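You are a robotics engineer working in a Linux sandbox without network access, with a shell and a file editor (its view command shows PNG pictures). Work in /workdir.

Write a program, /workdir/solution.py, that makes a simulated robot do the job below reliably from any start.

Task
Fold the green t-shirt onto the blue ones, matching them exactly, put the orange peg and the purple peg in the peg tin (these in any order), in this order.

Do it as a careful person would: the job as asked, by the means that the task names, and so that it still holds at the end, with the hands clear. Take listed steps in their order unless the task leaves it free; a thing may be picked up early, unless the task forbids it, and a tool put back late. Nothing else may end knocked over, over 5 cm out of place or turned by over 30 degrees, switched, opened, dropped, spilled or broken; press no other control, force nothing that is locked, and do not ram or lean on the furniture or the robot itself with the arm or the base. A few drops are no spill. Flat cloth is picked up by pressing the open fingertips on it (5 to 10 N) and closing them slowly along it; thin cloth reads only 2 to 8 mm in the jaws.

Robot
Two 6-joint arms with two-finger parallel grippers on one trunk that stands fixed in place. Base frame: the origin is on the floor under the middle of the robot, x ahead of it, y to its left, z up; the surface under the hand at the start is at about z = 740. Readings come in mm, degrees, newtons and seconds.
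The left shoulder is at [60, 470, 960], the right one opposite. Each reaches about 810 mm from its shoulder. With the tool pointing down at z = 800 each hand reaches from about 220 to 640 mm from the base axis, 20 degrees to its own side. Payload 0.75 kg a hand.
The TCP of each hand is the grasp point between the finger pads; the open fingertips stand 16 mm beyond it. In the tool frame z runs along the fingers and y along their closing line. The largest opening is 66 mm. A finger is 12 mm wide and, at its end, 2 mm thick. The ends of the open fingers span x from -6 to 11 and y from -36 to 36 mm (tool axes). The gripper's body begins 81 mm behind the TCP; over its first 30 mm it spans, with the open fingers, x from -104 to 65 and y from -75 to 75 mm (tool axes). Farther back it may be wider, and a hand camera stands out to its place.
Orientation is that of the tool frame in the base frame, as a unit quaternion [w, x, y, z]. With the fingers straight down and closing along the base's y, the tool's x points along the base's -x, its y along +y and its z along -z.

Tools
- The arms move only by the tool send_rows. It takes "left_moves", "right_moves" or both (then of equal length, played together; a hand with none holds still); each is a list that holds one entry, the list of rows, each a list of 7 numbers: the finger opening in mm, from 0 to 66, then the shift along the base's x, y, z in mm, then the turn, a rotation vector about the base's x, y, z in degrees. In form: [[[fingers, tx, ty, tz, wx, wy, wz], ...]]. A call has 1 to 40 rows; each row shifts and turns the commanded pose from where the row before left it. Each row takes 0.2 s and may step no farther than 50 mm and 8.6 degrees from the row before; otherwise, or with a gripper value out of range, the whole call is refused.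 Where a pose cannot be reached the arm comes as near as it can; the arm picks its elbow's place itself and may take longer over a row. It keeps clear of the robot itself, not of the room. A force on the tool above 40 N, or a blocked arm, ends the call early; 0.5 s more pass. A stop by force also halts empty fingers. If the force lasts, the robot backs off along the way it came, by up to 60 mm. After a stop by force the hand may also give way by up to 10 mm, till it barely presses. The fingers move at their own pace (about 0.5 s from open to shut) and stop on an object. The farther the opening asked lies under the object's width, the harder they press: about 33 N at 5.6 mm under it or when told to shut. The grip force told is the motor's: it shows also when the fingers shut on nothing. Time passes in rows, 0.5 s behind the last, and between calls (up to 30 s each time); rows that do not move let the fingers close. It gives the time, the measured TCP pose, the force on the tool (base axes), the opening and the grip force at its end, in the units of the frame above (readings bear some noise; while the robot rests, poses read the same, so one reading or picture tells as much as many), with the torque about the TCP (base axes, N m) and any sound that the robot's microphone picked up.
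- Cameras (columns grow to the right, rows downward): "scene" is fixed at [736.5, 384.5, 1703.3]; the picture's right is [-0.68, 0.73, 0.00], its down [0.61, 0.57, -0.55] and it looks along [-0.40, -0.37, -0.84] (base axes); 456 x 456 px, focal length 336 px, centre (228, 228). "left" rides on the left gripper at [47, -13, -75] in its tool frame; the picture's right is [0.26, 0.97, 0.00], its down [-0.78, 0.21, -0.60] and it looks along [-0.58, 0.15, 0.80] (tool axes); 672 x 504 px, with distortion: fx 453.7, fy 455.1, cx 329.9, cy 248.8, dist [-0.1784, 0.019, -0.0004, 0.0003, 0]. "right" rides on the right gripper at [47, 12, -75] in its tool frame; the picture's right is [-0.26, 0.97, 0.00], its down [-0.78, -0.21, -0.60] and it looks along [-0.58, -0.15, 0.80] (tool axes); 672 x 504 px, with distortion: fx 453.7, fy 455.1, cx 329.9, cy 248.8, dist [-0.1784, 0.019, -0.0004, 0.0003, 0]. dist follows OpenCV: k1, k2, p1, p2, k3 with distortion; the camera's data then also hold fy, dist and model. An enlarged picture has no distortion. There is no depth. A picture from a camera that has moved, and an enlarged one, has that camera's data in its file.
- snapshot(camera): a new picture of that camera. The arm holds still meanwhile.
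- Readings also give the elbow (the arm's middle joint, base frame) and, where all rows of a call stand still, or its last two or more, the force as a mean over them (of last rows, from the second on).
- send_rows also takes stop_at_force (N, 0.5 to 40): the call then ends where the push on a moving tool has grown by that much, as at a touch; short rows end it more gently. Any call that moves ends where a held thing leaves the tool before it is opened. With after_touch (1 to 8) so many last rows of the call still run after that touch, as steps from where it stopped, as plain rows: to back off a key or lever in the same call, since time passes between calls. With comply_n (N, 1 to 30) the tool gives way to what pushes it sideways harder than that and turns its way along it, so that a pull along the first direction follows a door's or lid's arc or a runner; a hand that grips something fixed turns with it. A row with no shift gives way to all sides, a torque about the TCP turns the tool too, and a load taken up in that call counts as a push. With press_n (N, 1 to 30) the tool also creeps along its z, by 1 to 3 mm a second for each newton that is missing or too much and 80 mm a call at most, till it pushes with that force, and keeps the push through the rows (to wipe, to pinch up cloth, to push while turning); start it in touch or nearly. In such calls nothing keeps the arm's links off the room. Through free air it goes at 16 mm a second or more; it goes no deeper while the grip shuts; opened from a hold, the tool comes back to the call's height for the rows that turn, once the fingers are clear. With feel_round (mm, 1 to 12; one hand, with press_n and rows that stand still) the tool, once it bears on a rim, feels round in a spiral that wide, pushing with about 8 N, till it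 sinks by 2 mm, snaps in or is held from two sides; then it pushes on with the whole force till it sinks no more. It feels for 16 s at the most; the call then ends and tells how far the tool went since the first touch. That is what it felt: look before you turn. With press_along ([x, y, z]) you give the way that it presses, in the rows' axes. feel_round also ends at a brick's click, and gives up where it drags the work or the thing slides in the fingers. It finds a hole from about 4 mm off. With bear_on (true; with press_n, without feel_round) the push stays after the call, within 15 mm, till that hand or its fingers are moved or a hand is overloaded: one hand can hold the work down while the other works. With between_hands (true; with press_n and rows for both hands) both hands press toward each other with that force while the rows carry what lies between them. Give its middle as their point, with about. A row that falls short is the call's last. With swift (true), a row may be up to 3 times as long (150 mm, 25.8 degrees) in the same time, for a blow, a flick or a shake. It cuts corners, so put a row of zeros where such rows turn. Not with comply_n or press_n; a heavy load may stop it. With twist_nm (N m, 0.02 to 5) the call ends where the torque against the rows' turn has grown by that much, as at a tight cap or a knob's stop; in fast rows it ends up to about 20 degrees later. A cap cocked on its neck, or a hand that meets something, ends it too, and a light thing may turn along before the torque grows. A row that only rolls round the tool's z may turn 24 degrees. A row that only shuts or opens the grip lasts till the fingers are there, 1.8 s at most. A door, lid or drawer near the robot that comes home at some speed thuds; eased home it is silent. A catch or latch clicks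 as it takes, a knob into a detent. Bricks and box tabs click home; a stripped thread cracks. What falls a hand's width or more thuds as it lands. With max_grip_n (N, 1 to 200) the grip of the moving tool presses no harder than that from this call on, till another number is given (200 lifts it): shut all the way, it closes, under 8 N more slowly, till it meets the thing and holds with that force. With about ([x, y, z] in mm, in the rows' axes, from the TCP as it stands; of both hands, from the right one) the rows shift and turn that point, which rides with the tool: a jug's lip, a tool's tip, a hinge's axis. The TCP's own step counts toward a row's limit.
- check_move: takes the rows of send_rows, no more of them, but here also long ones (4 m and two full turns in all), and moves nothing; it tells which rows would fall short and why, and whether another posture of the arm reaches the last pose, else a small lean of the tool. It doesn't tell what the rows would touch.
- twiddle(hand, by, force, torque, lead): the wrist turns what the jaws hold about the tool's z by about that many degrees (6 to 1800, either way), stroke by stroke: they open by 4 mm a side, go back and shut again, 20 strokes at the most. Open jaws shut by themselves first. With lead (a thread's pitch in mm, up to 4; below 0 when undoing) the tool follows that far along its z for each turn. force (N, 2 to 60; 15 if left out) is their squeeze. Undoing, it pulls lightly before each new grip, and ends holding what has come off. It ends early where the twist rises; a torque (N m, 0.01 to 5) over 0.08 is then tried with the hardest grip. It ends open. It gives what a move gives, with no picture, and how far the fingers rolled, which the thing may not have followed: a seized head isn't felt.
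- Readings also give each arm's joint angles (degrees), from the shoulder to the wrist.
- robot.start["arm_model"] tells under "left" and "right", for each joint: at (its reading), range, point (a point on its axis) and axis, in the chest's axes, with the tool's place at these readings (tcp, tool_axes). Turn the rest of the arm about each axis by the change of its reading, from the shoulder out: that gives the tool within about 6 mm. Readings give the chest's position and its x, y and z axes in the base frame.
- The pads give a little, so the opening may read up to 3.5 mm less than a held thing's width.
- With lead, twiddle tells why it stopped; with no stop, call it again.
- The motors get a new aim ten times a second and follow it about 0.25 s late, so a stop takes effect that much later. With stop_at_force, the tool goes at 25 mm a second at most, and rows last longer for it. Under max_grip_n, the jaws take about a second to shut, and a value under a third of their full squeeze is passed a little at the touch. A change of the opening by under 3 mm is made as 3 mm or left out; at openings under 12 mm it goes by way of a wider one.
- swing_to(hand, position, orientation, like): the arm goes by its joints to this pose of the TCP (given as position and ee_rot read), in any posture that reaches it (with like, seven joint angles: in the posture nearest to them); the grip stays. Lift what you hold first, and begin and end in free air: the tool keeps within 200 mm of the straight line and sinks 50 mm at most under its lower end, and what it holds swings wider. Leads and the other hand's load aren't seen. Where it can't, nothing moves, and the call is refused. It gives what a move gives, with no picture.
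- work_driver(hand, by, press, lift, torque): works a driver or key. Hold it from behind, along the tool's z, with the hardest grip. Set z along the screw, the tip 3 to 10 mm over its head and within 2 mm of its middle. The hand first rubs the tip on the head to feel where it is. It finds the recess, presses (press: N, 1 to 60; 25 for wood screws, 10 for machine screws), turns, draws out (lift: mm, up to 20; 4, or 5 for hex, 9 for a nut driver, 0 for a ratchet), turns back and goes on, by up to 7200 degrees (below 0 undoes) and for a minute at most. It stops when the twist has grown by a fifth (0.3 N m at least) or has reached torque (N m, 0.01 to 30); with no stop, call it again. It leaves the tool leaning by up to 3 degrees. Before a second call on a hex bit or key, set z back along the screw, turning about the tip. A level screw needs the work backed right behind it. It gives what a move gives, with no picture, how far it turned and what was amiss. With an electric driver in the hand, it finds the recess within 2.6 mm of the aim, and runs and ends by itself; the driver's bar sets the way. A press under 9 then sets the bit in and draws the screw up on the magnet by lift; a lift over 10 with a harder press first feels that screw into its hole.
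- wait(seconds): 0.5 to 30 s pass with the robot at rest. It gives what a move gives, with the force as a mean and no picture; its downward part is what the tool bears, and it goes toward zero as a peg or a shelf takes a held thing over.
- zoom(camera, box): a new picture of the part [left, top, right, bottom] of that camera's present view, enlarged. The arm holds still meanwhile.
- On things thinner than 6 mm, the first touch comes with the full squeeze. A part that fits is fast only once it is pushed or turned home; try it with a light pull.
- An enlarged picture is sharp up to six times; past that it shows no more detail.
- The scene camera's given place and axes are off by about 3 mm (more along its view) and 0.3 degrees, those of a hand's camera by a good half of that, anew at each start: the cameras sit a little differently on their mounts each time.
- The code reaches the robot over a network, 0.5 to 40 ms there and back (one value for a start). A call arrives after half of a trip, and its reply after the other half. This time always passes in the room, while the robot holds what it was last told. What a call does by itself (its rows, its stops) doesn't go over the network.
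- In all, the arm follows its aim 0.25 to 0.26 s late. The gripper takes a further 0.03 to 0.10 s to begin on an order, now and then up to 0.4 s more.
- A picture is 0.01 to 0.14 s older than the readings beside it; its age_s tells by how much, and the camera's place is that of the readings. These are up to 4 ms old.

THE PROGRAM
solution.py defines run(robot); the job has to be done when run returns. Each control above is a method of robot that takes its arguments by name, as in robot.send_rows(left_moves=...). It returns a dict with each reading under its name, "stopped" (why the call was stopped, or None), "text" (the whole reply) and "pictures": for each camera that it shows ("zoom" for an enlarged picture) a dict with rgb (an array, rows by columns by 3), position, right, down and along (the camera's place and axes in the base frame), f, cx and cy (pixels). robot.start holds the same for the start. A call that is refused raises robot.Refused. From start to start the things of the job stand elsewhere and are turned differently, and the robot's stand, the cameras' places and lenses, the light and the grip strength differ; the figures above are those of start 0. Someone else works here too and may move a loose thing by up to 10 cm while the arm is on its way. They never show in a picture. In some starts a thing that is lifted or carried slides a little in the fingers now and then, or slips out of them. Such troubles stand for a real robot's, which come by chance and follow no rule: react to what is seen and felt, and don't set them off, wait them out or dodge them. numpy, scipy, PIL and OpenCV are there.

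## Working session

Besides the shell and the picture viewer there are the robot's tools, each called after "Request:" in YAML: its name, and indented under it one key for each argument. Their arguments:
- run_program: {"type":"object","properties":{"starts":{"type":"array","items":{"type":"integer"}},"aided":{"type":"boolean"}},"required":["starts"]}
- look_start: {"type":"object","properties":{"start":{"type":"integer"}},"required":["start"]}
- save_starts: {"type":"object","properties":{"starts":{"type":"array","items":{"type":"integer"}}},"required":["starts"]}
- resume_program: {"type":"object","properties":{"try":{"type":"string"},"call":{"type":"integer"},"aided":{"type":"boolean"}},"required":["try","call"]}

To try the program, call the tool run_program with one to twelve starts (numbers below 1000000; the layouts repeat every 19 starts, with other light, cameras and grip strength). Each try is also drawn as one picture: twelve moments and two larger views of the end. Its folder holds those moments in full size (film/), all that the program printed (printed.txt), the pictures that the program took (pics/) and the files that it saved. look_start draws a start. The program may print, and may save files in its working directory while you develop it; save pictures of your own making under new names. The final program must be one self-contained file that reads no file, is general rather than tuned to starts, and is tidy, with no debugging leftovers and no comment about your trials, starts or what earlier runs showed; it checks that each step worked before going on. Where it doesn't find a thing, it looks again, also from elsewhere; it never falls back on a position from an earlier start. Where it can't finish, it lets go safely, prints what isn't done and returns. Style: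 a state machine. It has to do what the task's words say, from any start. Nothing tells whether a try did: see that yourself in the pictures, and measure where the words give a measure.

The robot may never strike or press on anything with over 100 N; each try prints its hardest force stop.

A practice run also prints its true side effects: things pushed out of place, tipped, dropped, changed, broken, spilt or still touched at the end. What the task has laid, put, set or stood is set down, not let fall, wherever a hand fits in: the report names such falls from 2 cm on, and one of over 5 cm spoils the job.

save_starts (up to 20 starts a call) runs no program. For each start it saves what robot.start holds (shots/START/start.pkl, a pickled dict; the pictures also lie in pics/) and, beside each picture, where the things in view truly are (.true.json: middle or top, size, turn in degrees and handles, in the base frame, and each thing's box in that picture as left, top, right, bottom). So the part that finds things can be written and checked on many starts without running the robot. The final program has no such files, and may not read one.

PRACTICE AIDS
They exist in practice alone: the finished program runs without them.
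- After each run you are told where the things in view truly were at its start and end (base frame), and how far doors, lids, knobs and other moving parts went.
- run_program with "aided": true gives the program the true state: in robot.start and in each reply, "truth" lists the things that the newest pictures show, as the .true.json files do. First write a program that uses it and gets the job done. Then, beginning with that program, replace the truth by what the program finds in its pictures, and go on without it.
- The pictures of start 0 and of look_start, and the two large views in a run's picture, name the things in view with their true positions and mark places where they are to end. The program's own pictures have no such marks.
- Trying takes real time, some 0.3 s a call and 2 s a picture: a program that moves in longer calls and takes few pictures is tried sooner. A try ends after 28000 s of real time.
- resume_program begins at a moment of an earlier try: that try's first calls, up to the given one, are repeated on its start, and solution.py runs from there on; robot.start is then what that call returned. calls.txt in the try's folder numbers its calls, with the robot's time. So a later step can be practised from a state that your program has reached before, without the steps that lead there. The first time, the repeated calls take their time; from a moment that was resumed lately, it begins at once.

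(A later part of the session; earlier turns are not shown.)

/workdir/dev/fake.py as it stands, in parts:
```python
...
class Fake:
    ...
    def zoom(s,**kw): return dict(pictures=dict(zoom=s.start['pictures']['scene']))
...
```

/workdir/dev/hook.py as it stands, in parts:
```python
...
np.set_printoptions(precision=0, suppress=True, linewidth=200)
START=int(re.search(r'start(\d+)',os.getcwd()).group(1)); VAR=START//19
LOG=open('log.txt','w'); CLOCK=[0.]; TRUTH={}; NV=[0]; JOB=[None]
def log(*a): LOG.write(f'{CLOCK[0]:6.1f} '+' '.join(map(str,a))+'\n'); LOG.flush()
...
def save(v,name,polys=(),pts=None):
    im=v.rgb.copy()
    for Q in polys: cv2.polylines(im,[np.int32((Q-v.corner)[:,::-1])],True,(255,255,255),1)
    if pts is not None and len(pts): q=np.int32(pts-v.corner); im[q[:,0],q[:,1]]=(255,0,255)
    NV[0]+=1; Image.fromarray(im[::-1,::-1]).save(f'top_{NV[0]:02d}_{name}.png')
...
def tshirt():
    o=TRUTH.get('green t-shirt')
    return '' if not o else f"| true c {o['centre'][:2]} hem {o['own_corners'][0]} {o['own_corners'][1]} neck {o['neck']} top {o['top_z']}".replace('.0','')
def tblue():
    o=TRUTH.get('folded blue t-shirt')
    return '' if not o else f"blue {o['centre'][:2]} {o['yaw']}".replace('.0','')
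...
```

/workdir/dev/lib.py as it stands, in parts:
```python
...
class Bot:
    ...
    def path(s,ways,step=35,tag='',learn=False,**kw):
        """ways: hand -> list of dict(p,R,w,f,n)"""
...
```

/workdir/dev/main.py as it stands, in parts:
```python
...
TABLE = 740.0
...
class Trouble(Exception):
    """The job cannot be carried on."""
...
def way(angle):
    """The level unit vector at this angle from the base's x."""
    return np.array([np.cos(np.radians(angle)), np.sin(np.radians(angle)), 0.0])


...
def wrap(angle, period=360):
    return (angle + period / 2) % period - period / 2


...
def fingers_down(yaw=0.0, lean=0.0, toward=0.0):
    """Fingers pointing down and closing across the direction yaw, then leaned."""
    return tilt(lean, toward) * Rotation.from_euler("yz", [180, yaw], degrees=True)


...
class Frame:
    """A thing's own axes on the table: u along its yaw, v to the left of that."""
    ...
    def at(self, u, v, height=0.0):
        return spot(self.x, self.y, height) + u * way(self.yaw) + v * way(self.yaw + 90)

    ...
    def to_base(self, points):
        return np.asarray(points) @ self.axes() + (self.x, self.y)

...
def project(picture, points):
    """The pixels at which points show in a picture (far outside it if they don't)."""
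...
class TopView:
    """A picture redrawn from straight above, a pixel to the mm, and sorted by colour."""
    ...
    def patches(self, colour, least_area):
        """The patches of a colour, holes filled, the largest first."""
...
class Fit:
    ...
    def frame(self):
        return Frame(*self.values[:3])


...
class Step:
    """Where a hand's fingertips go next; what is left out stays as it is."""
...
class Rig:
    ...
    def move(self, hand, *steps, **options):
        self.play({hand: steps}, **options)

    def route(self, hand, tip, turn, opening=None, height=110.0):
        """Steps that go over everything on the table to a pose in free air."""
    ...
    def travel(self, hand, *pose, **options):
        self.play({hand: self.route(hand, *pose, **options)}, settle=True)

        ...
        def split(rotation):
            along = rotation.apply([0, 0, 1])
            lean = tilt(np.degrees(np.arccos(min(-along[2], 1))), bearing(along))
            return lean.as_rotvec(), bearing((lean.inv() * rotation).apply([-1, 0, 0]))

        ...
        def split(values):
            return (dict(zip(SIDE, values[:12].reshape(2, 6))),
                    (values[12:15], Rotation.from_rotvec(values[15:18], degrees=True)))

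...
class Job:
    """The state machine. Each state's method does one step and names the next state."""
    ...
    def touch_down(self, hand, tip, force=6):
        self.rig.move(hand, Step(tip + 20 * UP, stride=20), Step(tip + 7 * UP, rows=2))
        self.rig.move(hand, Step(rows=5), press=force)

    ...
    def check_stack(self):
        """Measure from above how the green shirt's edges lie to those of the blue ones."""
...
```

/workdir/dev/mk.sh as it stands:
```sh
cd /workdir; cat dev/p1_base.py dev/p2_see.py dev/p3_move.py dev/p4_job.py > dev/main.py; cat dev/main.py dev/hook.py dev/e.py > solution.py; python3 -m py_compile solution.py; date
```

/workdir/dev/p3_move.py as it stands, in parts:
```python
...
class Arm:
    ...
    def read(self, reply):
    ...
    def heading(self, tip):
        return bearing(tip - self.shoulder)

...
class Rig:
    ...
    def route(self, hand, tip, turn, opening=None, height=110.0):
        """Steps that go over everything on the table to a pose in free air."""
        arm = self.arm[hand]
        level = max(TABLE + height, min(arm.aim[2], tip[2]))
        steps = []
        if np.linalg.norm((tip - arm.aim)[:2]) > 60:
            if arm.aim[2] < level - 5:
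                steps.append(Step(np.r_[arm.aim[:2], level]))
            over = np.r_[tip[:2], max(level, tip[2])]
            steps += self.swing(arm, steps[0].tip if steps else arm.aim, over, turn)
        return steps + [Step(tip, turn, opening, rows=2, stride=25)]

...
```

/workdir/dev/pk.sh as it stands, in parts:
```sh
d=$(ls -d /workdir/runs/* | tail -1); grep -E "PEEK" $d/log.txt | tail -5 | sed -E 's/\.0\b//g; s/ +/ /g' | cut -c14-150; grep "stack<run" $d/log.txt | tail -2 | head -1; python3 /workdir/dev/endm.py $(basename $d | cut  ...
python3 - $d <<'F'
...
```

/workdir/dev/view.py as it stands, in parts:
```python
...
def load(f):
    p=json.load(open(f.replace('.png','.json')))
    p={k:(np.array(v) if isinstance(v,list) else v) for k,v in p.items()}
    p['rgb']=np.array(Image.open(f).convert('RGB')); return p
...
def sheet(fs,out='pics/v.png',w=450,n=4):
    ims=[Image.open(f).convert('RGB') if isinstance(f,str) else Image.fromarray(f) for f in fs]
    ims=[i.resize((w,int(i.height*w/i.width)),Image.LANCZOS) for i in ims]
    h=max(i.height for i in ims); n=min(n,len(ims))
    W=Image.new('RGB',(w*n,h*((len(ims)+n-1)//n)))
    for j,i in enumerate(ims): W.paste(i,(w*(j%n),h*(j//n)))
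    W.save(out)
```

```bash
cd /workdir; cut -c1-200 runs/038_start524/log.txt; python3 - <<'E'
import sys,glob; sys.path.insert(0,'dev')
from view import *
fs=sorted(glob.glob('runs/038_start524/top_*_c.png'))
sheet([np.array(Image.open(f))[60:400,120:600] for f in fs],'pics/v.png',w=520,n=3)
fs=sorted(glob.glob('runs/038_start524/top_*_flip.png'))+sorted(glob.glob('runs/038_start524/top_*_end.png'))
sheet(fs,'pics/v2.png',w=320,n=5)
E
```

```text
 204.3 {}
 204.3 resumed 204.2 STACK
 204.3 STATE STACK call 0
 210.7   travel<pinch r tip=[ 353. -192.  837.] e=[ 4.  7. -7.] Fz=1 w=65.5 
 211.6   pinch<stack r tip=[ 349. -200.  815.] e=[-0. -0. -4.] Fz=2 w=65.5 
 211.6 SEE edge [ 0. -2.  0.]
 213.2   touch_down<pinch r tip=[ 349. -204.  763.] e=[-0. -3. -3.] Fz=2 w=65.5 
 214.8   touch_down<pinch r tip=[ 349. -203.  761.] e=[ 0. -2.  3.] Fz=10 w=64.4 press 
 216.3   pinch<stack r tip=[ 351. -203.  757.] e=[2. 4. 3.] Fz=11 w=52.6 
 217.3   pinch<stack r tip=[ 353. -209.  753.] e=[4. 3. 3.] Fz=9 w=39.2 
 218.8   pinch<stack r tip=[ 353. -215.  749.] e=[3. 3. 3.] Fz=2 w=24.6 
 220.3   pinch<stack r tip=[ 353. -221.  746.] e=[3. 3. 3.] Fz=4 w=13.7 
 221.8   pinch<stack r tip=[ 355. -225.  750.] e=[5. 4. 7.] Fz=2 w=7.3 
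 223.2   stack<run r tip=[ 352. -243.  793.] e=[ 1. -1.  4.] Fz=-2 w=7.0 
 223.2 PEEK | true c [328, -294] hem [425, -356, 759] [413, -257, 785] neck [435, -281, 748] top 815 blue [346, -487] -89
 224.7   stack<run r tip=[ 354. -282.  826.] e=[ 0. -1. -1.] Fz=-2 w=7.0 
 224.7 PEEK | true c [329, -307] hem [425, -356, 758] [414, -295, 818] neck [436, -285, 756] top 850 blue [346, -487] -89
 226.2   stack<run r tip=[ 357. -333.  852.] e=[ 0.  0. -0.] Fz=-1 w=7.0 
 226.2 PEEK | true c [331, -333] hem [425, -359, 756] [416, -344, 840] neck [437, -316, 781] top 880 blue [346, -487] -89
 227.6   stack<run r tip=[ 361. -389.  865.] e=[-0.  2. -1.] Fz=-1 w=7.0 
 227.6 PEEK | true c [333, -368] hem [425, -363, 756] [418, -404, 850] neck [437, -368, 793] top 897 blue [346, -487] -89
 229.1   stack<run r tip=[ 365. -440.  882.] e=[1. 4. 4.] Fz=-2 w=7.0 
 229.1 PEEK | true c [336, -403] hem [426, -376, 766] [419, -455, 861] neck [440, -407, 813] top 914 blue [346, -487] -89
 230.4   stack<run r tip=[ 369. -488.  886.] e=[ 3.  1. -0.] Fz=-1 w=7.0 
 230.4 PEEK | true c [339, -439] hem [430, -389, 784] [422, -497, 862] neck [444, -440, 827] top 918 blue [346, -487] -89
 231.9   stack<run r tip=[ 369. -524.  866.] e=[ 1. -2.  2.] Fz=0 w=7.0 
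 231.9 PEEK | true c [340, -476] hem [436, -419, 790] [418, -538, 837] neck [445, -484, 807] top 895 blue [346, -487] -89
 233.2   stack<run r tip=[ 371. -543.  832.] e=[ 3. -1.  0.] Fz=0 w=7.0 
 233.2 PEEK | true c [341, -486] hem [436, -420, 789] [421, -550, 804] neck [446, -488, 791] top 876 blue [346, -487] -89
 234.3   stack<run r tip=[ 371. -556.  809.] e=[ 2. -1.  1.] Fz=1 w=7.0 
 236.9   stack<run r tip=[ 366. -614.  922.] e=[-2.  2.  2.] Fz=-3 w=24.1 
 236.9 STATE CHECK_STACK call 34
 243.0   travel<overhead_view r tip=[ 334. -482. 1093.] e=[-16.  -3.   1.] Fz=-1 w=66.1 
 243.0 SEE pile again (350,-479,2.4) prior (350,-479,2.4) blue [346, -487] -89
 243.0 SEE end [-109. -110.  111.   89.] size [220. 200.] frame (350,-479,2.4) | true c [339, -495] hem [436, -421, 789] [424, -555, 786] neck [447, -491, 790] top 830 blue [346, -487] -89
 243.0 TROUBLE dev stop ['putting the orange peg in the tin', 'putting the purple peg in the tin']
```

View /workdir/pics/v.png

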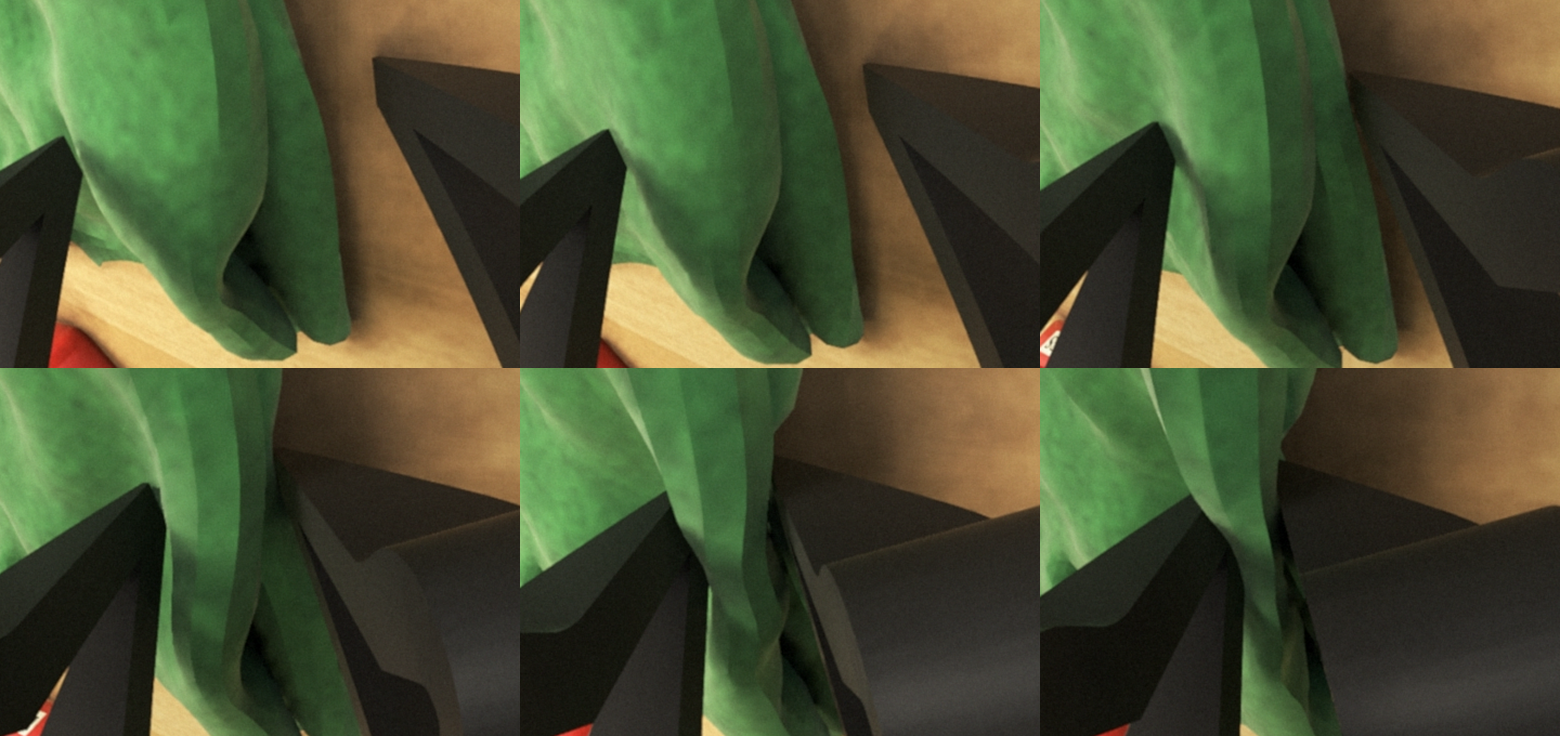

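View /workdir/pics/v2.png

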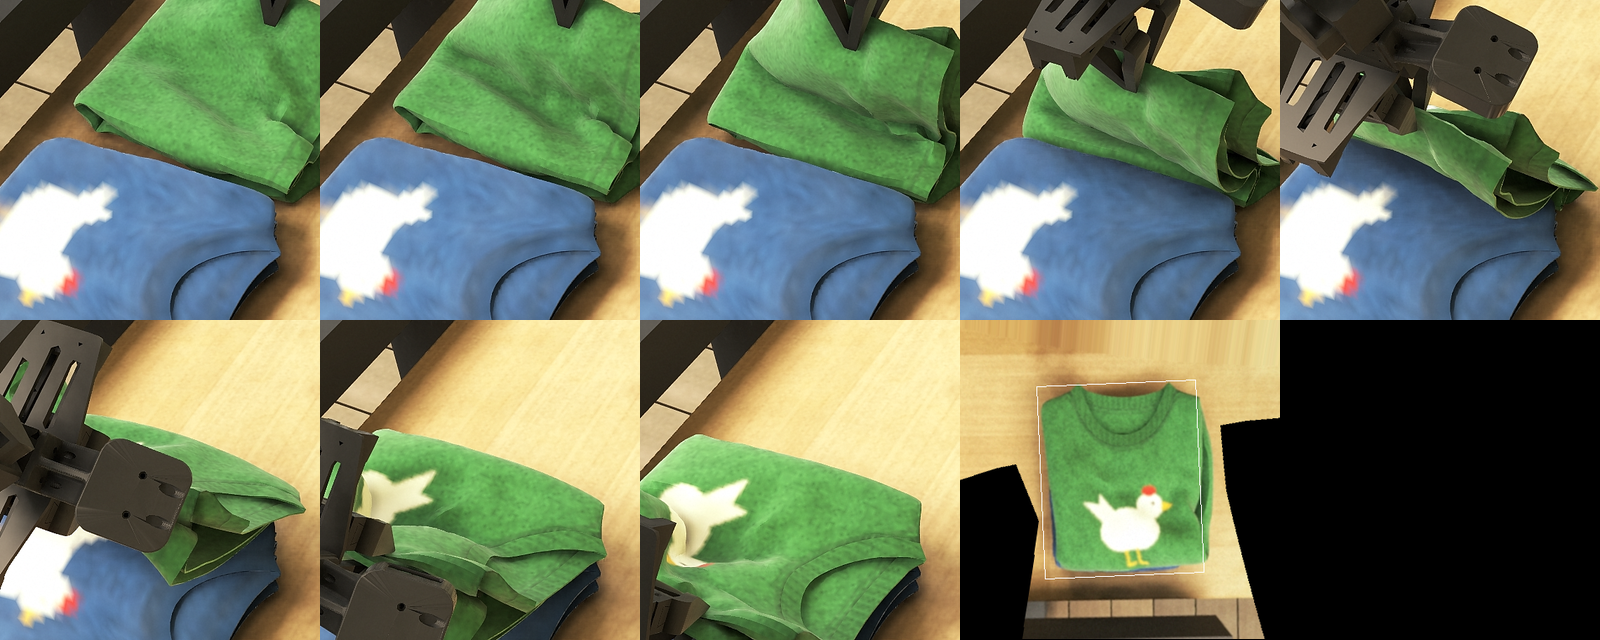

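```bash
cd /workdir
cat > dev/e.py <<'E'
RESUME=['037']
def look(job,name='side'):
    p=job.pile; s=job.rig; px=project(s.scene,p.at(0,0,50))
    im=s.robot.zoom(camera='scene',box=[int(px[0]-55),int(px[1]-55),int(px[0]+55),int(px[1]+55)])['pictures']['zoom']['rgb']
    NV[0]+=1; Image.fromarray(im).save(f'top_{NV[0]:02d}_{name}.png'); log('PEEK',tshirt(),tblue())
def aside(job):
    job.rig.travel('right',job.pile.at(30,150,170),fingers_down(job.pile.yaw)); look(job)
def fetch_peg(self):
    p=self.pile; rig=self.rig
    aside(self)
    T=fingers_down(p.yaw+90)
    rig.travel('right',p.at(-55,-68,115),T,opening=60)
    rig.move('right',Step(p.at(-55,-68,52),stride=15),Step(),Step(p.at(-55,-68,115),stride=20))
    aside(self)
    rig.travel('right',p.at(-45,-20,115),T,opening=60)
    rig.move('right',Step(p.at(-45,-20,64),stride=15),Step(p.at(-45,-110,60),stride=12),Step(p.at(-45,-120,115),stride=20))
    aside(self)
    self.check_stack()
    raise Trouble('dev stop')
def setup():
    Job.fetch_peg=fetch_peg
E
sh dev/mk.sh
```

```text
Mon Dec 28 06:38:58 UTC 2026
```

Request:
resume_program:
  try: "037_start524"
  call: 122
  aided: true

```text
start 524: the program ran to its end; ended at 272 s after 23 calls; force stops 0; side effects: none; picture: runs/039_start524/film.png
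truly, at the start (base frame, mm): green t-shirt middle [463.0, -70.0, 742.0], its own corners (two of the hem, then the upper outer ends) [[231.0, -237.0, 742.0], [232.0, 96.0, 742.0], [578.0, 182.0, 743.0], [578.0, -323.0, 743.0]], the middle of its top edge [666.0, -70.0, 742.0], 100% lying open; orange peg middle [402.0, 181.0, 748.0], turned -123.0 degrees; wash tin top [607.0, -446.0, 744.0], turned -70.0 degrees; purple peg middle [568.0, 286.0, 748.0], turned 64.0 degrees; folded blue t-shirt middle [346.0, -487.0, 771.0], turned -89.0 degrees; folded blue t-shirt middle [344.0, -484.0, 750.0], turned -91.0 degrees; peg tin middle [607.0, -446.0, 762.0], turned -70.0 degrees
truly, at the end (base frame, mm): green t-shirt middle [340.0, -515.0, 793.0], its own corners (two of the hem, then the upper outer ends) [[425.0, -422.0, 789.0], [433.0, -554.0, 787.0], [361.0, -441.0, 794.0], [366.0, -537.0, 790.0]], the middle of its top edge [448.0, -503.0, 790.0], 27% lying open; orange peg middle [388.0, 270.0, 748.0], turned -124.0 degrees; wash tin top [607.0, -446.0, 744.0], turned -70.0 degrees; purple peg middle [573.0, 391.0, 748.0], turned 63.0 degrees; folded blue t-shirt middle [346.0, -487.0, 771.0], turned -88.0 degrees; folded blue t-shirt middle [344.0, -484.0, 750.0], turned -91.0 degrees
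```

```bash
cd /workdir; cut -c1-200 runs/039_start524/log.txt | tail -22; python3 - <<'E'
import sys,glob; sys.path.insert(0,'dev')
from view import *
fs=sorted(glob.glob('runs/039_start524/top_*_side.png'))+sorted(glob.glob('runs/039_start524/top_*_end.png'))
sheet(fs,'pics/v.png',w=440,n=3)
E
```

```text
 222.8   stack<run r tip=[ 377. -542.  834.] e=[ 8. -1.  2.] Fz=1 w=7.3 
 223.8   stack<run r tip=[ 373. -555.  810.] e=[ 4. -1.  2.] Fz=1 w=7.3 
 230.9   stack<run r tip=[ 364. -615.  922.] e=[-5.  1.  3.] Fz=-3 w=24.4 
 230.9 STATE CHECK_STACK call 9
 237.1   travel<overhead_view r tip=[ 334. -481. 1094.] e=[-16.  -2.   2.] Fz=-4 w=66.1 
 237.1 SEE pile again (350,-474,2.4) prior (350,-479,2.4) blue [346, -487] -89
 237.1 SEE end [-106. -113.  114.   90.] size [220. 202.] frame (350,-474,2.4) | true c [342, -490] hem [436, -419, 789] [427, -551, 786] neck [449, -485, 789] top 838 blue [346, -487] -89
 243.6   travel<aside r tip=[ 383. -322.  907.] e=[ 9.  1. -3.] Fz=-1 w=66.1 
 243.6 PEEK | true c [342, -490] hem [436, -419, 789] [427, -551, 786] neck [449, -485, 789] top 838 blue [346, -487] -89
 248.0   travel<fetch_peg r tip=[ 298. -544.  850.] e=[ 0.  0. -5.] Fz=2 w=59.9 
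 250.5   fetch_peg<run r tip=[ 306. -547.  859.] e=[ 8. -2.  4.] Fz=-4 w=59.9 
 254.2   travel<aside r tip=[ 376. -323.  915.] e=[2. 0. 5.] Fz=-1 w=59.9 
 254.2 PEEK | true c [342, -490] hem [436, -419, 789] [428, -550, 787] neck [449, -485, 789] top 819 blue [346, -487] -89
 258.2   travel<fetch_peg r tip=[ 306. -495.  854.] e=[-0.  2. -1.] Fz=-1 w=59.9 
 261.7   fetch_peg<run r tip=[ 315. -598.  857.] e=[ 5. -2.  2.] Fz=-3 w=59.9 
 265.5   travel<aside r tip=[ 374. -324.  914.] e=[ 0. -0.  4.] Fz=-1 w=59.9 
 265.5 PEEK | true c [340, -515] hem [425, -422, 789] [433, -554, 787] neck [448, -503, 790] top 825 blue [346, -487] -88
 265.5 STATE CHECK_STACK call 21
 272.0   travel<overhead_view r tip=[ 337. -477. 1095.] e=[-13.  -2.   3.] Fz=-2 w=66.1 
 272.0 SEE pile again (350,-476,2.4) prior (350,-474,2.4) blue [346, -487] -88
 272.0 SEE end [-119. -126.  115.   77.] size [234. 202.] frame (350,-476,2.4) | true c [340, -515] hem [425, -422, 789] [433, -554, 787] neck [448, -503, 790] top 825 blue [346, -487] -88
 272.0 TROUBLE dev stop ['putting the orange peg in the tin', 'putting the purple peg in the tin']
```

View /workdir/pics/v.png

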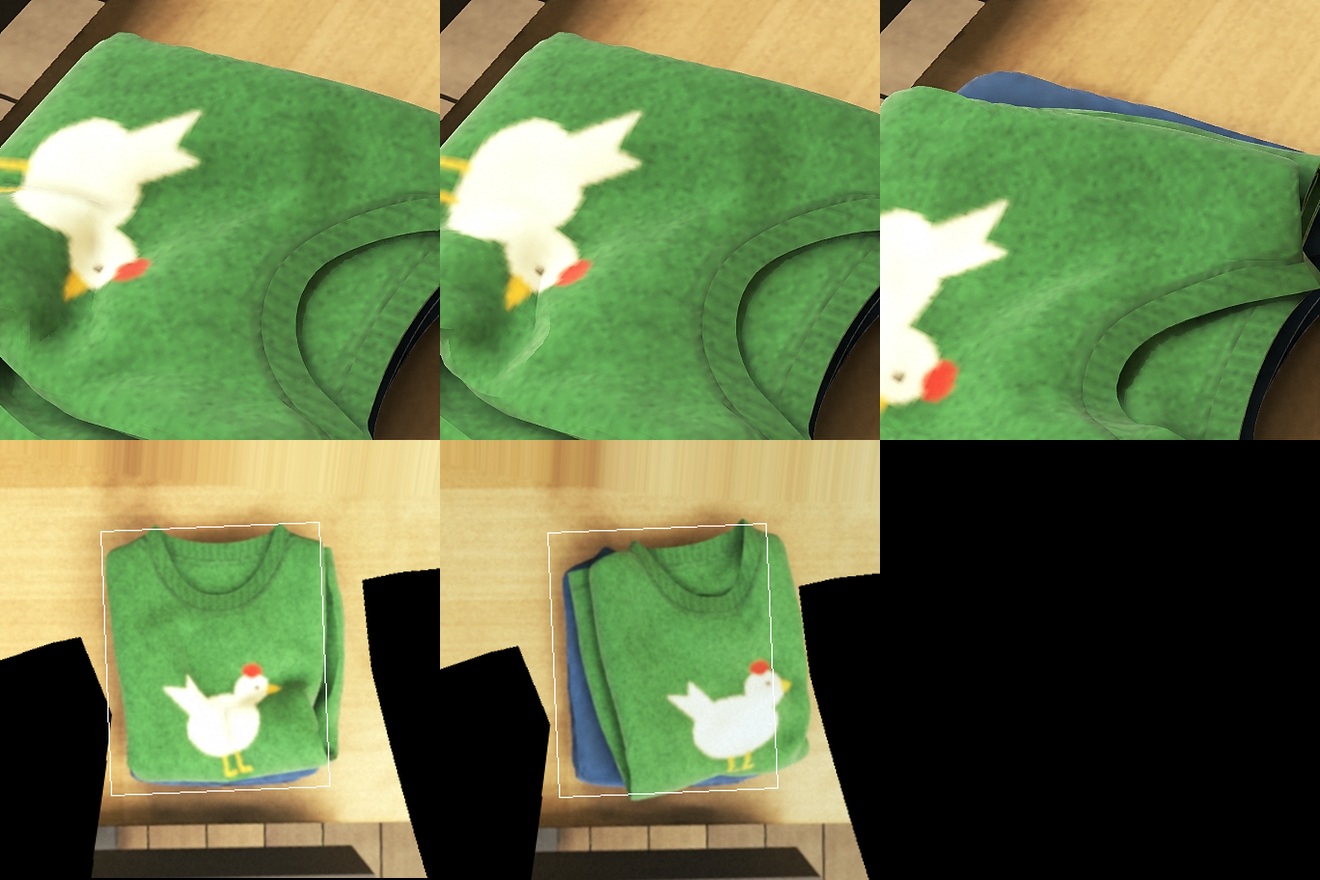

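```bash
cd /workdir
cat > dev/e.py <<'E'
RESUME=['037']
def fetch_peg(self):
    p=self.pile; rig=self.rig; arm=rig.arm['right']
    T=fingers_down(p.yaw+90)
    rig.travel('right',p.at(-25,-55,115),T,opening=66)
    rig.move('right',Step(p.at(-25,-55,58),stride=15),Step(p.at(-25,-70,58),rows=3),Step(p.at(-25,-70,115),stride=20))
    self.check_stack()
    for du,dv in ((0,18),(-15,0)):
        rig.travel('right',p.at(0,0,115),T,opening=66)
        self.touch_down('right',p.at(0,0,50),force=4)
        rig.move('right',Step(arm.aim+du*way(p.yaw)+dv*way(p.yaw+90),rows=4),press=4)
        rig.move('right',Step(np.r_[arm.tip[:2],TABLE+115],stride=20))
        self.check_stack()
    raise Trouble('dev stop')
def setup():
    Job.fetch_peg=fetch_peg
E
sh dev/mk.sh
```

```text
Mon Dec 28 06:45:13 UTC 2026
```

Request:
resume_program:
  try: "037_start524"
  call: 122
  aided: true

```text
start 524: the program ran to its end; ended at 254 s after 22 calls; force stops 0; side effects: none; picture: runs/040_start524/film.png
truly, at the start (base frame, mm): green t-shirt middle [463.0, -70.0, 742.0], its own corners (two of the hem, then the upper outer ends) [[231.0, -237.0, 742.0], [232.0, 96.0, 742.0], [578.0, 182.0, 743.0], [578.0, -323.0, 743.0]], the middle of its top edge [666.0, -70.0, 742.0], 100% lying open; orange peg middle [402.0, 181.0, 748.0], turned -123.0 degrees; wash tin top [607.0, -446.0, 744.0], turned -70.0 degrees; purple peg middle [568.0, 286.0, 748.0], turned 64.0 degrees; folded blue t-shirt middle [346.0, -487.0, 771.0], turned -89.0 degrees; folded blue t-shirt middle [344.0, -484.0, 750.0], turned -91.0 degrees; peg tin middle [607.0, -446.0, 762.0], turned -70.0 degrees
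truly, at the end (base frame, mm): green t-shirt middle [342.0, -490.0, 796.0], its own corners (two of the hem, then the upper outer ends) [[437.0, -419.0, 788.0], [428.0, -551.0, 786.0], [371.0, -425.0, 796.0], [363.0, -519.0, 790.0]], the middle of its top edge [450.0, -486.0, 789.0], 27% lying open; orange peg middle [388.0, 270.0, 748.0], turned -124.0 degrees; wash tin top [607.0, -446.0, 744.0], turned -70.0 degrees; purple peg middle [573.0, 391.0, 748.0], turned 63.0 degrees; folded blue t-shirt middle [346.0, -487.0, 771.0], turned -89.0 degrees; folded blue t-shirt middle [344.0, -484.0, 750.0], turned -91.0 degrees
```

```bash
cd /workdir; cut -c1-200 runs/040_start524/log.txt | tail -32 | grep -v "STATE\|again\|overhead"; python3 dev/seq.py 040 - 400x4 end:0 end:1 end:2 end:3
```

```text
 204.3 {}
 204.3 resumed 204.2 STACK
 210.6   travel<pinch r tip=[ 353. -191.  837.] e=[ 5.  8. -6.] Fz=2 w=65.5 
 211.6   pinch<stack r tip=[ 348. -200.  815.] e=[-0. -1. -4.] Fz=1 w=65.5 
 211.6 SEE edge [ 0. -3.  0.]
 213.2   touch_down<pinch r tip=[ 351. -202.  765.] e=[ 3.  0. -1.] Fz=1 w=65.5 
 214.7   touch_down<pinch r tip=[ 351. -202.  761.] e=[3. 0. 3.] Fz=12 w=64.4 press 
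 216.5   pinch<stack r tip=[ 356. -225.  749.] e=[6. 5. 7.] Fz=5 w=7.8 
 222.8   stack<run r tip=[ 377. -542.  834.] e=[ 8. -0.  2.] Fz=1 w=7.3 
 223.8   stack<run r tip=[ 374. -556.  810.] e=[ 4. -1.  2.] Fz=1 w=7.3 
 230.9   stack<run r tip=[ 364. -615.  922.] e=[-5.  1.  3.] Fz=-3 w=24.4 
 236.9 SEE end [-104. -115.  114.   88.] size [218. 202.] frame (350,-473,2.4) | true c [342, -490] hem [437, -419, 788] [428, -551, 786] neck [450, -486, 789] top 841 blue [346, -487] -89
 237.9   travel<fetch_peg r tip=[ 339. -485. 1082.] e=[ 12.  44. 227.] Fz=2 w=66.1 
 240.5   fetch_peg<run r tip=[ 352. -504. 1093.] e=[ 24.  40. 238.] Fz=-3 w=66.1 
 242.5 SEE end [-104. -114.  113.   88.] size [217. 202.] frame (350,-473,2.4) | true c [342, -490] hem [437, -419, 788] [428, -551, 786] neck [450, -486, 789] top 841 blue [346, -487] -89
 243.5   travel<fetch_peg r tip=[ 354. -473. 1182.] e=[  4.   0. 327.] Fz=2 w=66.1 
 245.1   touch_down<fetch_peg r tip=[ 358. -475. 1120.] e=[  8.  -2. 323.] Fz=3 w=66.1 
 246.6   touch_down<fetch_peg r tip=[ 358. -476. 1109.] e=[ 8. -3.  0.] Fz=2 w=66.1 press 
 248.0   fetch_peg<run r tip=[ 346. -453. 1108.] e=[-3.  2.  0.] Fz=2 w=66.1 press 
 250.6   fetch_peg<run r tip=[ 351. -449.  933.] e=[ 5.  4. 78.] Fz=2 w=66.1 
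 254.2 SEE end [ -61. -113.  112.   88.] size [173. 201.] frame (350,-473,2.4) | true c [342, -490] hem [437, -419, 788] [428, -551, 786] neck [450, -486, 789] top 841 blue [346, -487] -89
 254.2 TROUBLE the green shirt lies 54 mm off an edge of the pile ['putting the orange peg in the tin', 'putting the purple peg in the tin']
```

View /workdir/pics/v.png

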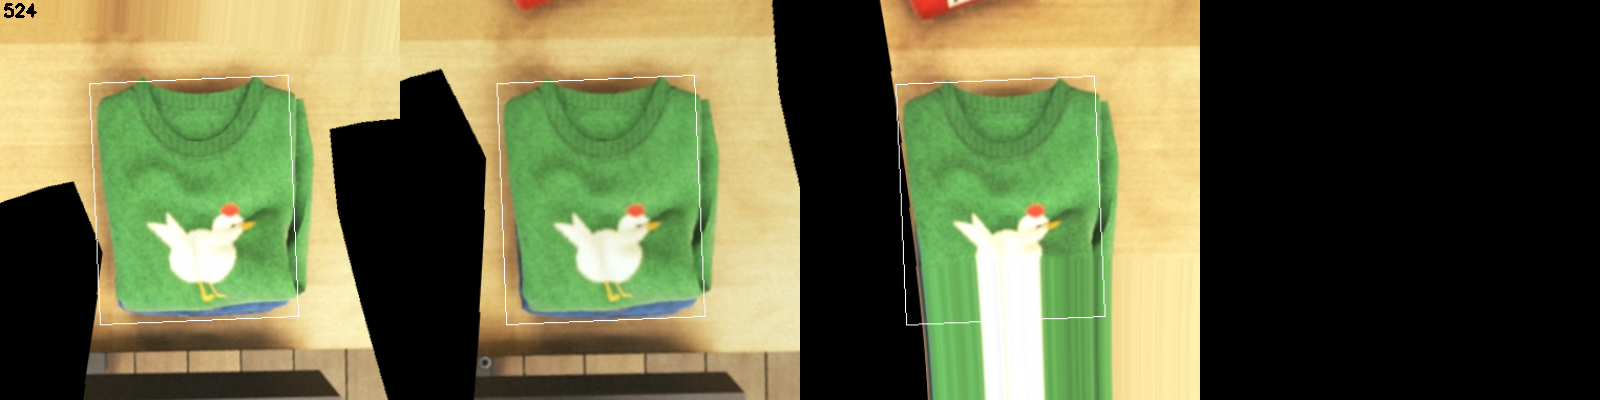

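```bash
cd /workdir; python3 - <<'E'
s=open('dev/p3_move.py').read()
s=s.replace("""        if np.linalg.norm((tip - arm.aim)[:2]) > 60:
            if arm.aim""","""        if np.linalg.norm((tip - arm.aim)[:2]) > 60 or (turn * arm.aim_turn.inv()).magnitude() > 1:
            if arm.aim""")
open('dev/p3_move.py','w').write(s)
s=open('dev/e.py').read()
s=s.replace("T=fingers_down(p.yaw+90)","T=fingers_down(p.yaw+90*np.sign(wrap(p.yaw+180-arm.heading(p.at(0,0)))))")
open('dev/e.py','w').write(s)
E
sh dev/mk.sh; python3 dev/seq.py 037 513,516,524,526 400x4 blue:-1
```

```text
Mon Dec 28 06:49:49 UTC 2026
```

View /workdir/pics/v.png

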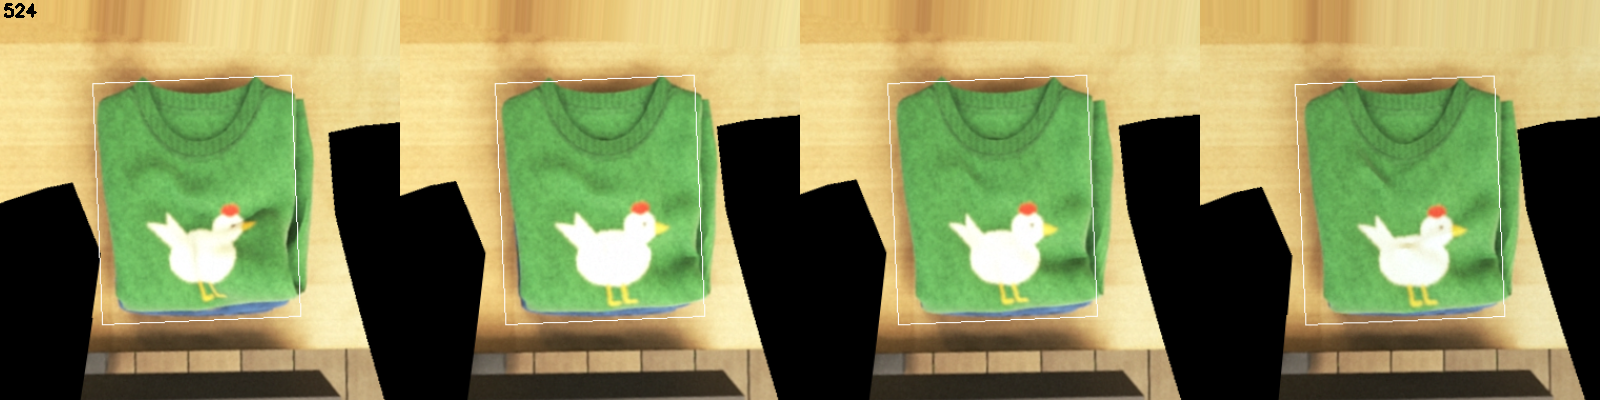

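Request:
resume_program:
  try: "037_start524"
  call: 122
  aided: true

```text
start 524: the program ran to its end; ended at 274 s after 29 calls; force stops 0; side effects: none; picture: runs/041_start524/film.png
truly, at the start (base frame, mm): green t-shirt middle [463.0, -70.0, 742.0], its own corners (two of the hem, then the upper outer ends) [[231.0, -237.0, 742.0], [232.0, 96.0, 742.0], [578.0, 182.0, 743.0], [578.0, -323.0, 743.0]], the middle of its top edge [666.0, -70.0, 742.0], 100% lying open; orange peg middle [402.0, 181.0, 748.0], turned -123.0 degrees; wash tin top [607.0, -446.0, 744.0], turned -70.0 degrees; purple peg middle [568.0, 286.0, 748.0], turned 64.0 degrees; folded blue t-shirt middle [346.0, -487.0, 771.0], turned -89.0 degrees; folded blue t-shirt middle [344.0, -484.0, 750.0], turned -91.0 degrees; peg tin middle [607.0, -446.0, 762.0], turned -70.0 degrees
truly, at the end (base frame, mm): green t-shirt middle [341.0, -486.0, 794.0], its own corners (two of the hem, then the upper outer ends) [[438.0, -418.0, 789.0], [428.0, -548.0, 787.0], [371.0, -421.0, 797.0], [362.0, -513.0, 790.0]], the middle of its top edge [450.0, -482.0, 789.0], 27% lying open; orange peg middle [388.0, 270.0, 748.0], turned -124.0 degrees; wash tin top [607.0, -446.0, 744.0], turned -70.0 degrees; purple peg middle [573.0, 391.0, 748.0], turned 63.0 degrees; folded blue t-shirt middle [346.0, -487.0, 771.0], turned -89.0 degrees; folded blue t-shirt middle [344.0, -484.0, 750.0], turned -91.0 degrees
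```

```bash
cd /workdir; cut -c1-200 runs/041_start524/log.txt | tail -28 | grep -v "STATE\|again\|overhead"; python3 dev/seq.py 041 - 400x4 end:0 end:1 end:2 end:3
```

```text
 237.1 SEE end [-104. -112.  114.   90.] size [218. 202.] frame (350,-475,2.4) | true c [342, -490] hem [437, -419, 788] [428, -551, 786] neck [450, -486, 789] top 841 blue [346, -487] -89
 241.0   travel<fetch_peg r tip=[ 333. -533.  846.] e=[ 6. -2. -9.] Fz=1 w=66.1 
 243.5   fetch_peg<run r tip=[ 336. -551.  862.] e=[ 8. -4.  7.] Fz=-3 w=66.1 
 247.3 SEE end [-105. -112.  113.   88.] size [219. 200.] frame (350,-475,2.4) | true c [342, -492] hem [437, -420, 788] [428, -551, 787] neck [451, -489, 789] top 819 blue [346, -487] -89
 251.2   travel<fetch_peg r tip=[ 356. -478.  848.] e=[ 6. -3. -7.] Fz=1 w=66.1 
 252.7   touch_down<fetch_peg r tip=[ 358. -475.  795.] e=[ 8.  0. -2.] Fz=3 w=66.1 
 254.2   touch_down<fetch_peg r tip=[ 358. -475.  790.] e=[8. 1. 1.] Fz=7 w=65.8 press 
 255.6   fetch_peg<run r tip=[ 358. -460.  790.] e=[ 9. -2.  0.] Fz=6 w=66.1 press 
 256.9   fetch_peg<run r tip=[ 368. -460.  864.] e=[11. -0.  9.] Fz=-3 w=66.1 
 260.7 SEE end [-106. -115.  114.   86.] size [220. 201.] frame (350,-468,2.4) | true c [342, -485] hem [438, -417, 789] [428, -547, 787] neck [451, -481, 789] top 820 blue [346, -487] -89
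 264.6   travel<fetch_peg r tip=[ 357. -476.  848.] e=[ 7. -1. -7.] Fz=1 w=66.1 
 266.1   touch_down<fetch_peg r tip=[ 355. -475.  795.] e=[ 5.  0. -2.] Fz=4 w=66.1 
 267.7   touch_down<fetch_peg r tip=[ 355. -475.  791.] e=[ 5. -0.  0.] Fz=6 w=66.1 press 
 269.0   fetch_peg<run r tip=[ 350. -476.  790.] e=[15.  0.  0.] Fz=6 w=65.5 press 
 270.5   fetch_peg<run r tip=[ 359. -476.  855.] e=[ 9. -0.  0.] Fz=-3 w=66.1 
 274.2 SEE end [-107. -117.  113.   85.] size [220. 202.] frame (350,-468,2.4) | true c [341, -486] hem [438, -418, 789] [428, -548, 787] neck [450, -482, 789] top 819 blue [346, -487] -89
 274.2 TROUBLE dev stop ['putting the orange peg in the tin', 'putting the purple peg in the tin']
```

View /workdir/pics/v.png

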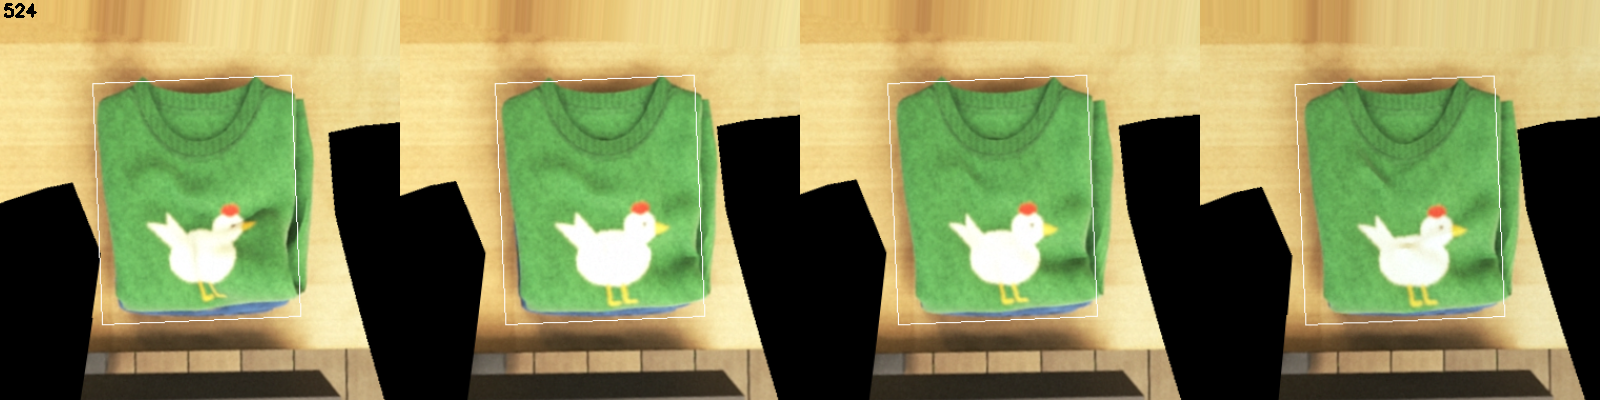

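```bash
cd /workdir
cat > dev/peek.py <<'E'
import sys,glob,pickle,re; sys.path.insert(0,'/workdir/dev')
from main import *
from view import sheet
def flat(view,frame):
    u,v=np.mgrid[-130:130,-150:150]
    px=np.float32(frame.to_base(np.dstack([u,v]))-view.corner)
    return cv2.remap(view.rgb,px[...,1],px[...,0],cv2.INTER_LINEAR), px
def peek(view,frame,side):
    patch=view.patches('green',1500)[0]
    rgb,px=flat(view,frame); m=cv2.remap(np.uint8(patch),px[...,1],px[...,0],cv2.INTER_NEAREST)>0
    if side<0: rgb,m=rgb[:,::-1],m[:,::-1]
    rows=np.arange(60,195)
    outer=299-m[rows,::-1].argmax(1)
    outer=np.polyval(np.polyfit(rows,outer,2),rows)
    L=np.log(cv2.GaussianBlur(np.float32(rgb[...,1]),(0,0),.8)+8)
    d=np.arange(0,45)
    S=cv2.remap(L,np.float32(outer[:,None]-d),np.float32(rows[:,None]+0*d),cv2.INTER_LINEAR)
    R=np.zeros_like(S); R[:,2:-2]=S[:,4:]-S[:,:-4]
    R=cv2.blur(R,(1,15))
    R[:,:5]=0
    best=R.argmax(1); strong=R.max(1)
    return best,strong,outer,rows
ims=[]
for run in sys.argv[1:]:
  for f in sorted(glob.glob(f'/workdir/runs/{run}_*/endview*.pkl'),key=lambda f:(f.split('/')[3],int(re.search(r'view(\d+)',f).group(1)))):
    if run=='034' and f!=min(glob.glob(f.rsplit('/',1)[0]+'/endview*')): continue
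    d,p,T=pickle.load(open(f,'rb')); v=TopView.__new__(TopView); v.__dict__.update(d); fr=Frame(*p['F'])
    rgb,_=flat(v,fr); im=cv2.resize(rgb,None,fx=1.0,fy=1.0).copy(); txt=[]
    for side in (1,-1):
        b,s,o,rows=peek(v,fr,side)
        for r,bb,ss,oo in list(zip(rows,b,s,o))[::4]:
            c=int(oo-bb); c=c if side>0 else 299-c
            if ss>0.10: im[r,c]=(255,0,255) if ss>.16 else (255,255,0)
        txt.append('%2.0f/%.2f'%(np.median(b),np.median(s)))
    im=im[::-1,::-1].copy(); n=re.search(r'start(\d+)',f).group(1); cv2.putText(im,n+' '+' '.join(txt),(3,12),0,.45,(0,0,0),1); ims.append(im[:,20:-20])
sheet(ims,'/workdir/pics/v.png',w=266,n=6)
E
python3 dev/peek.py 037 034
```

```text
(no output)
```

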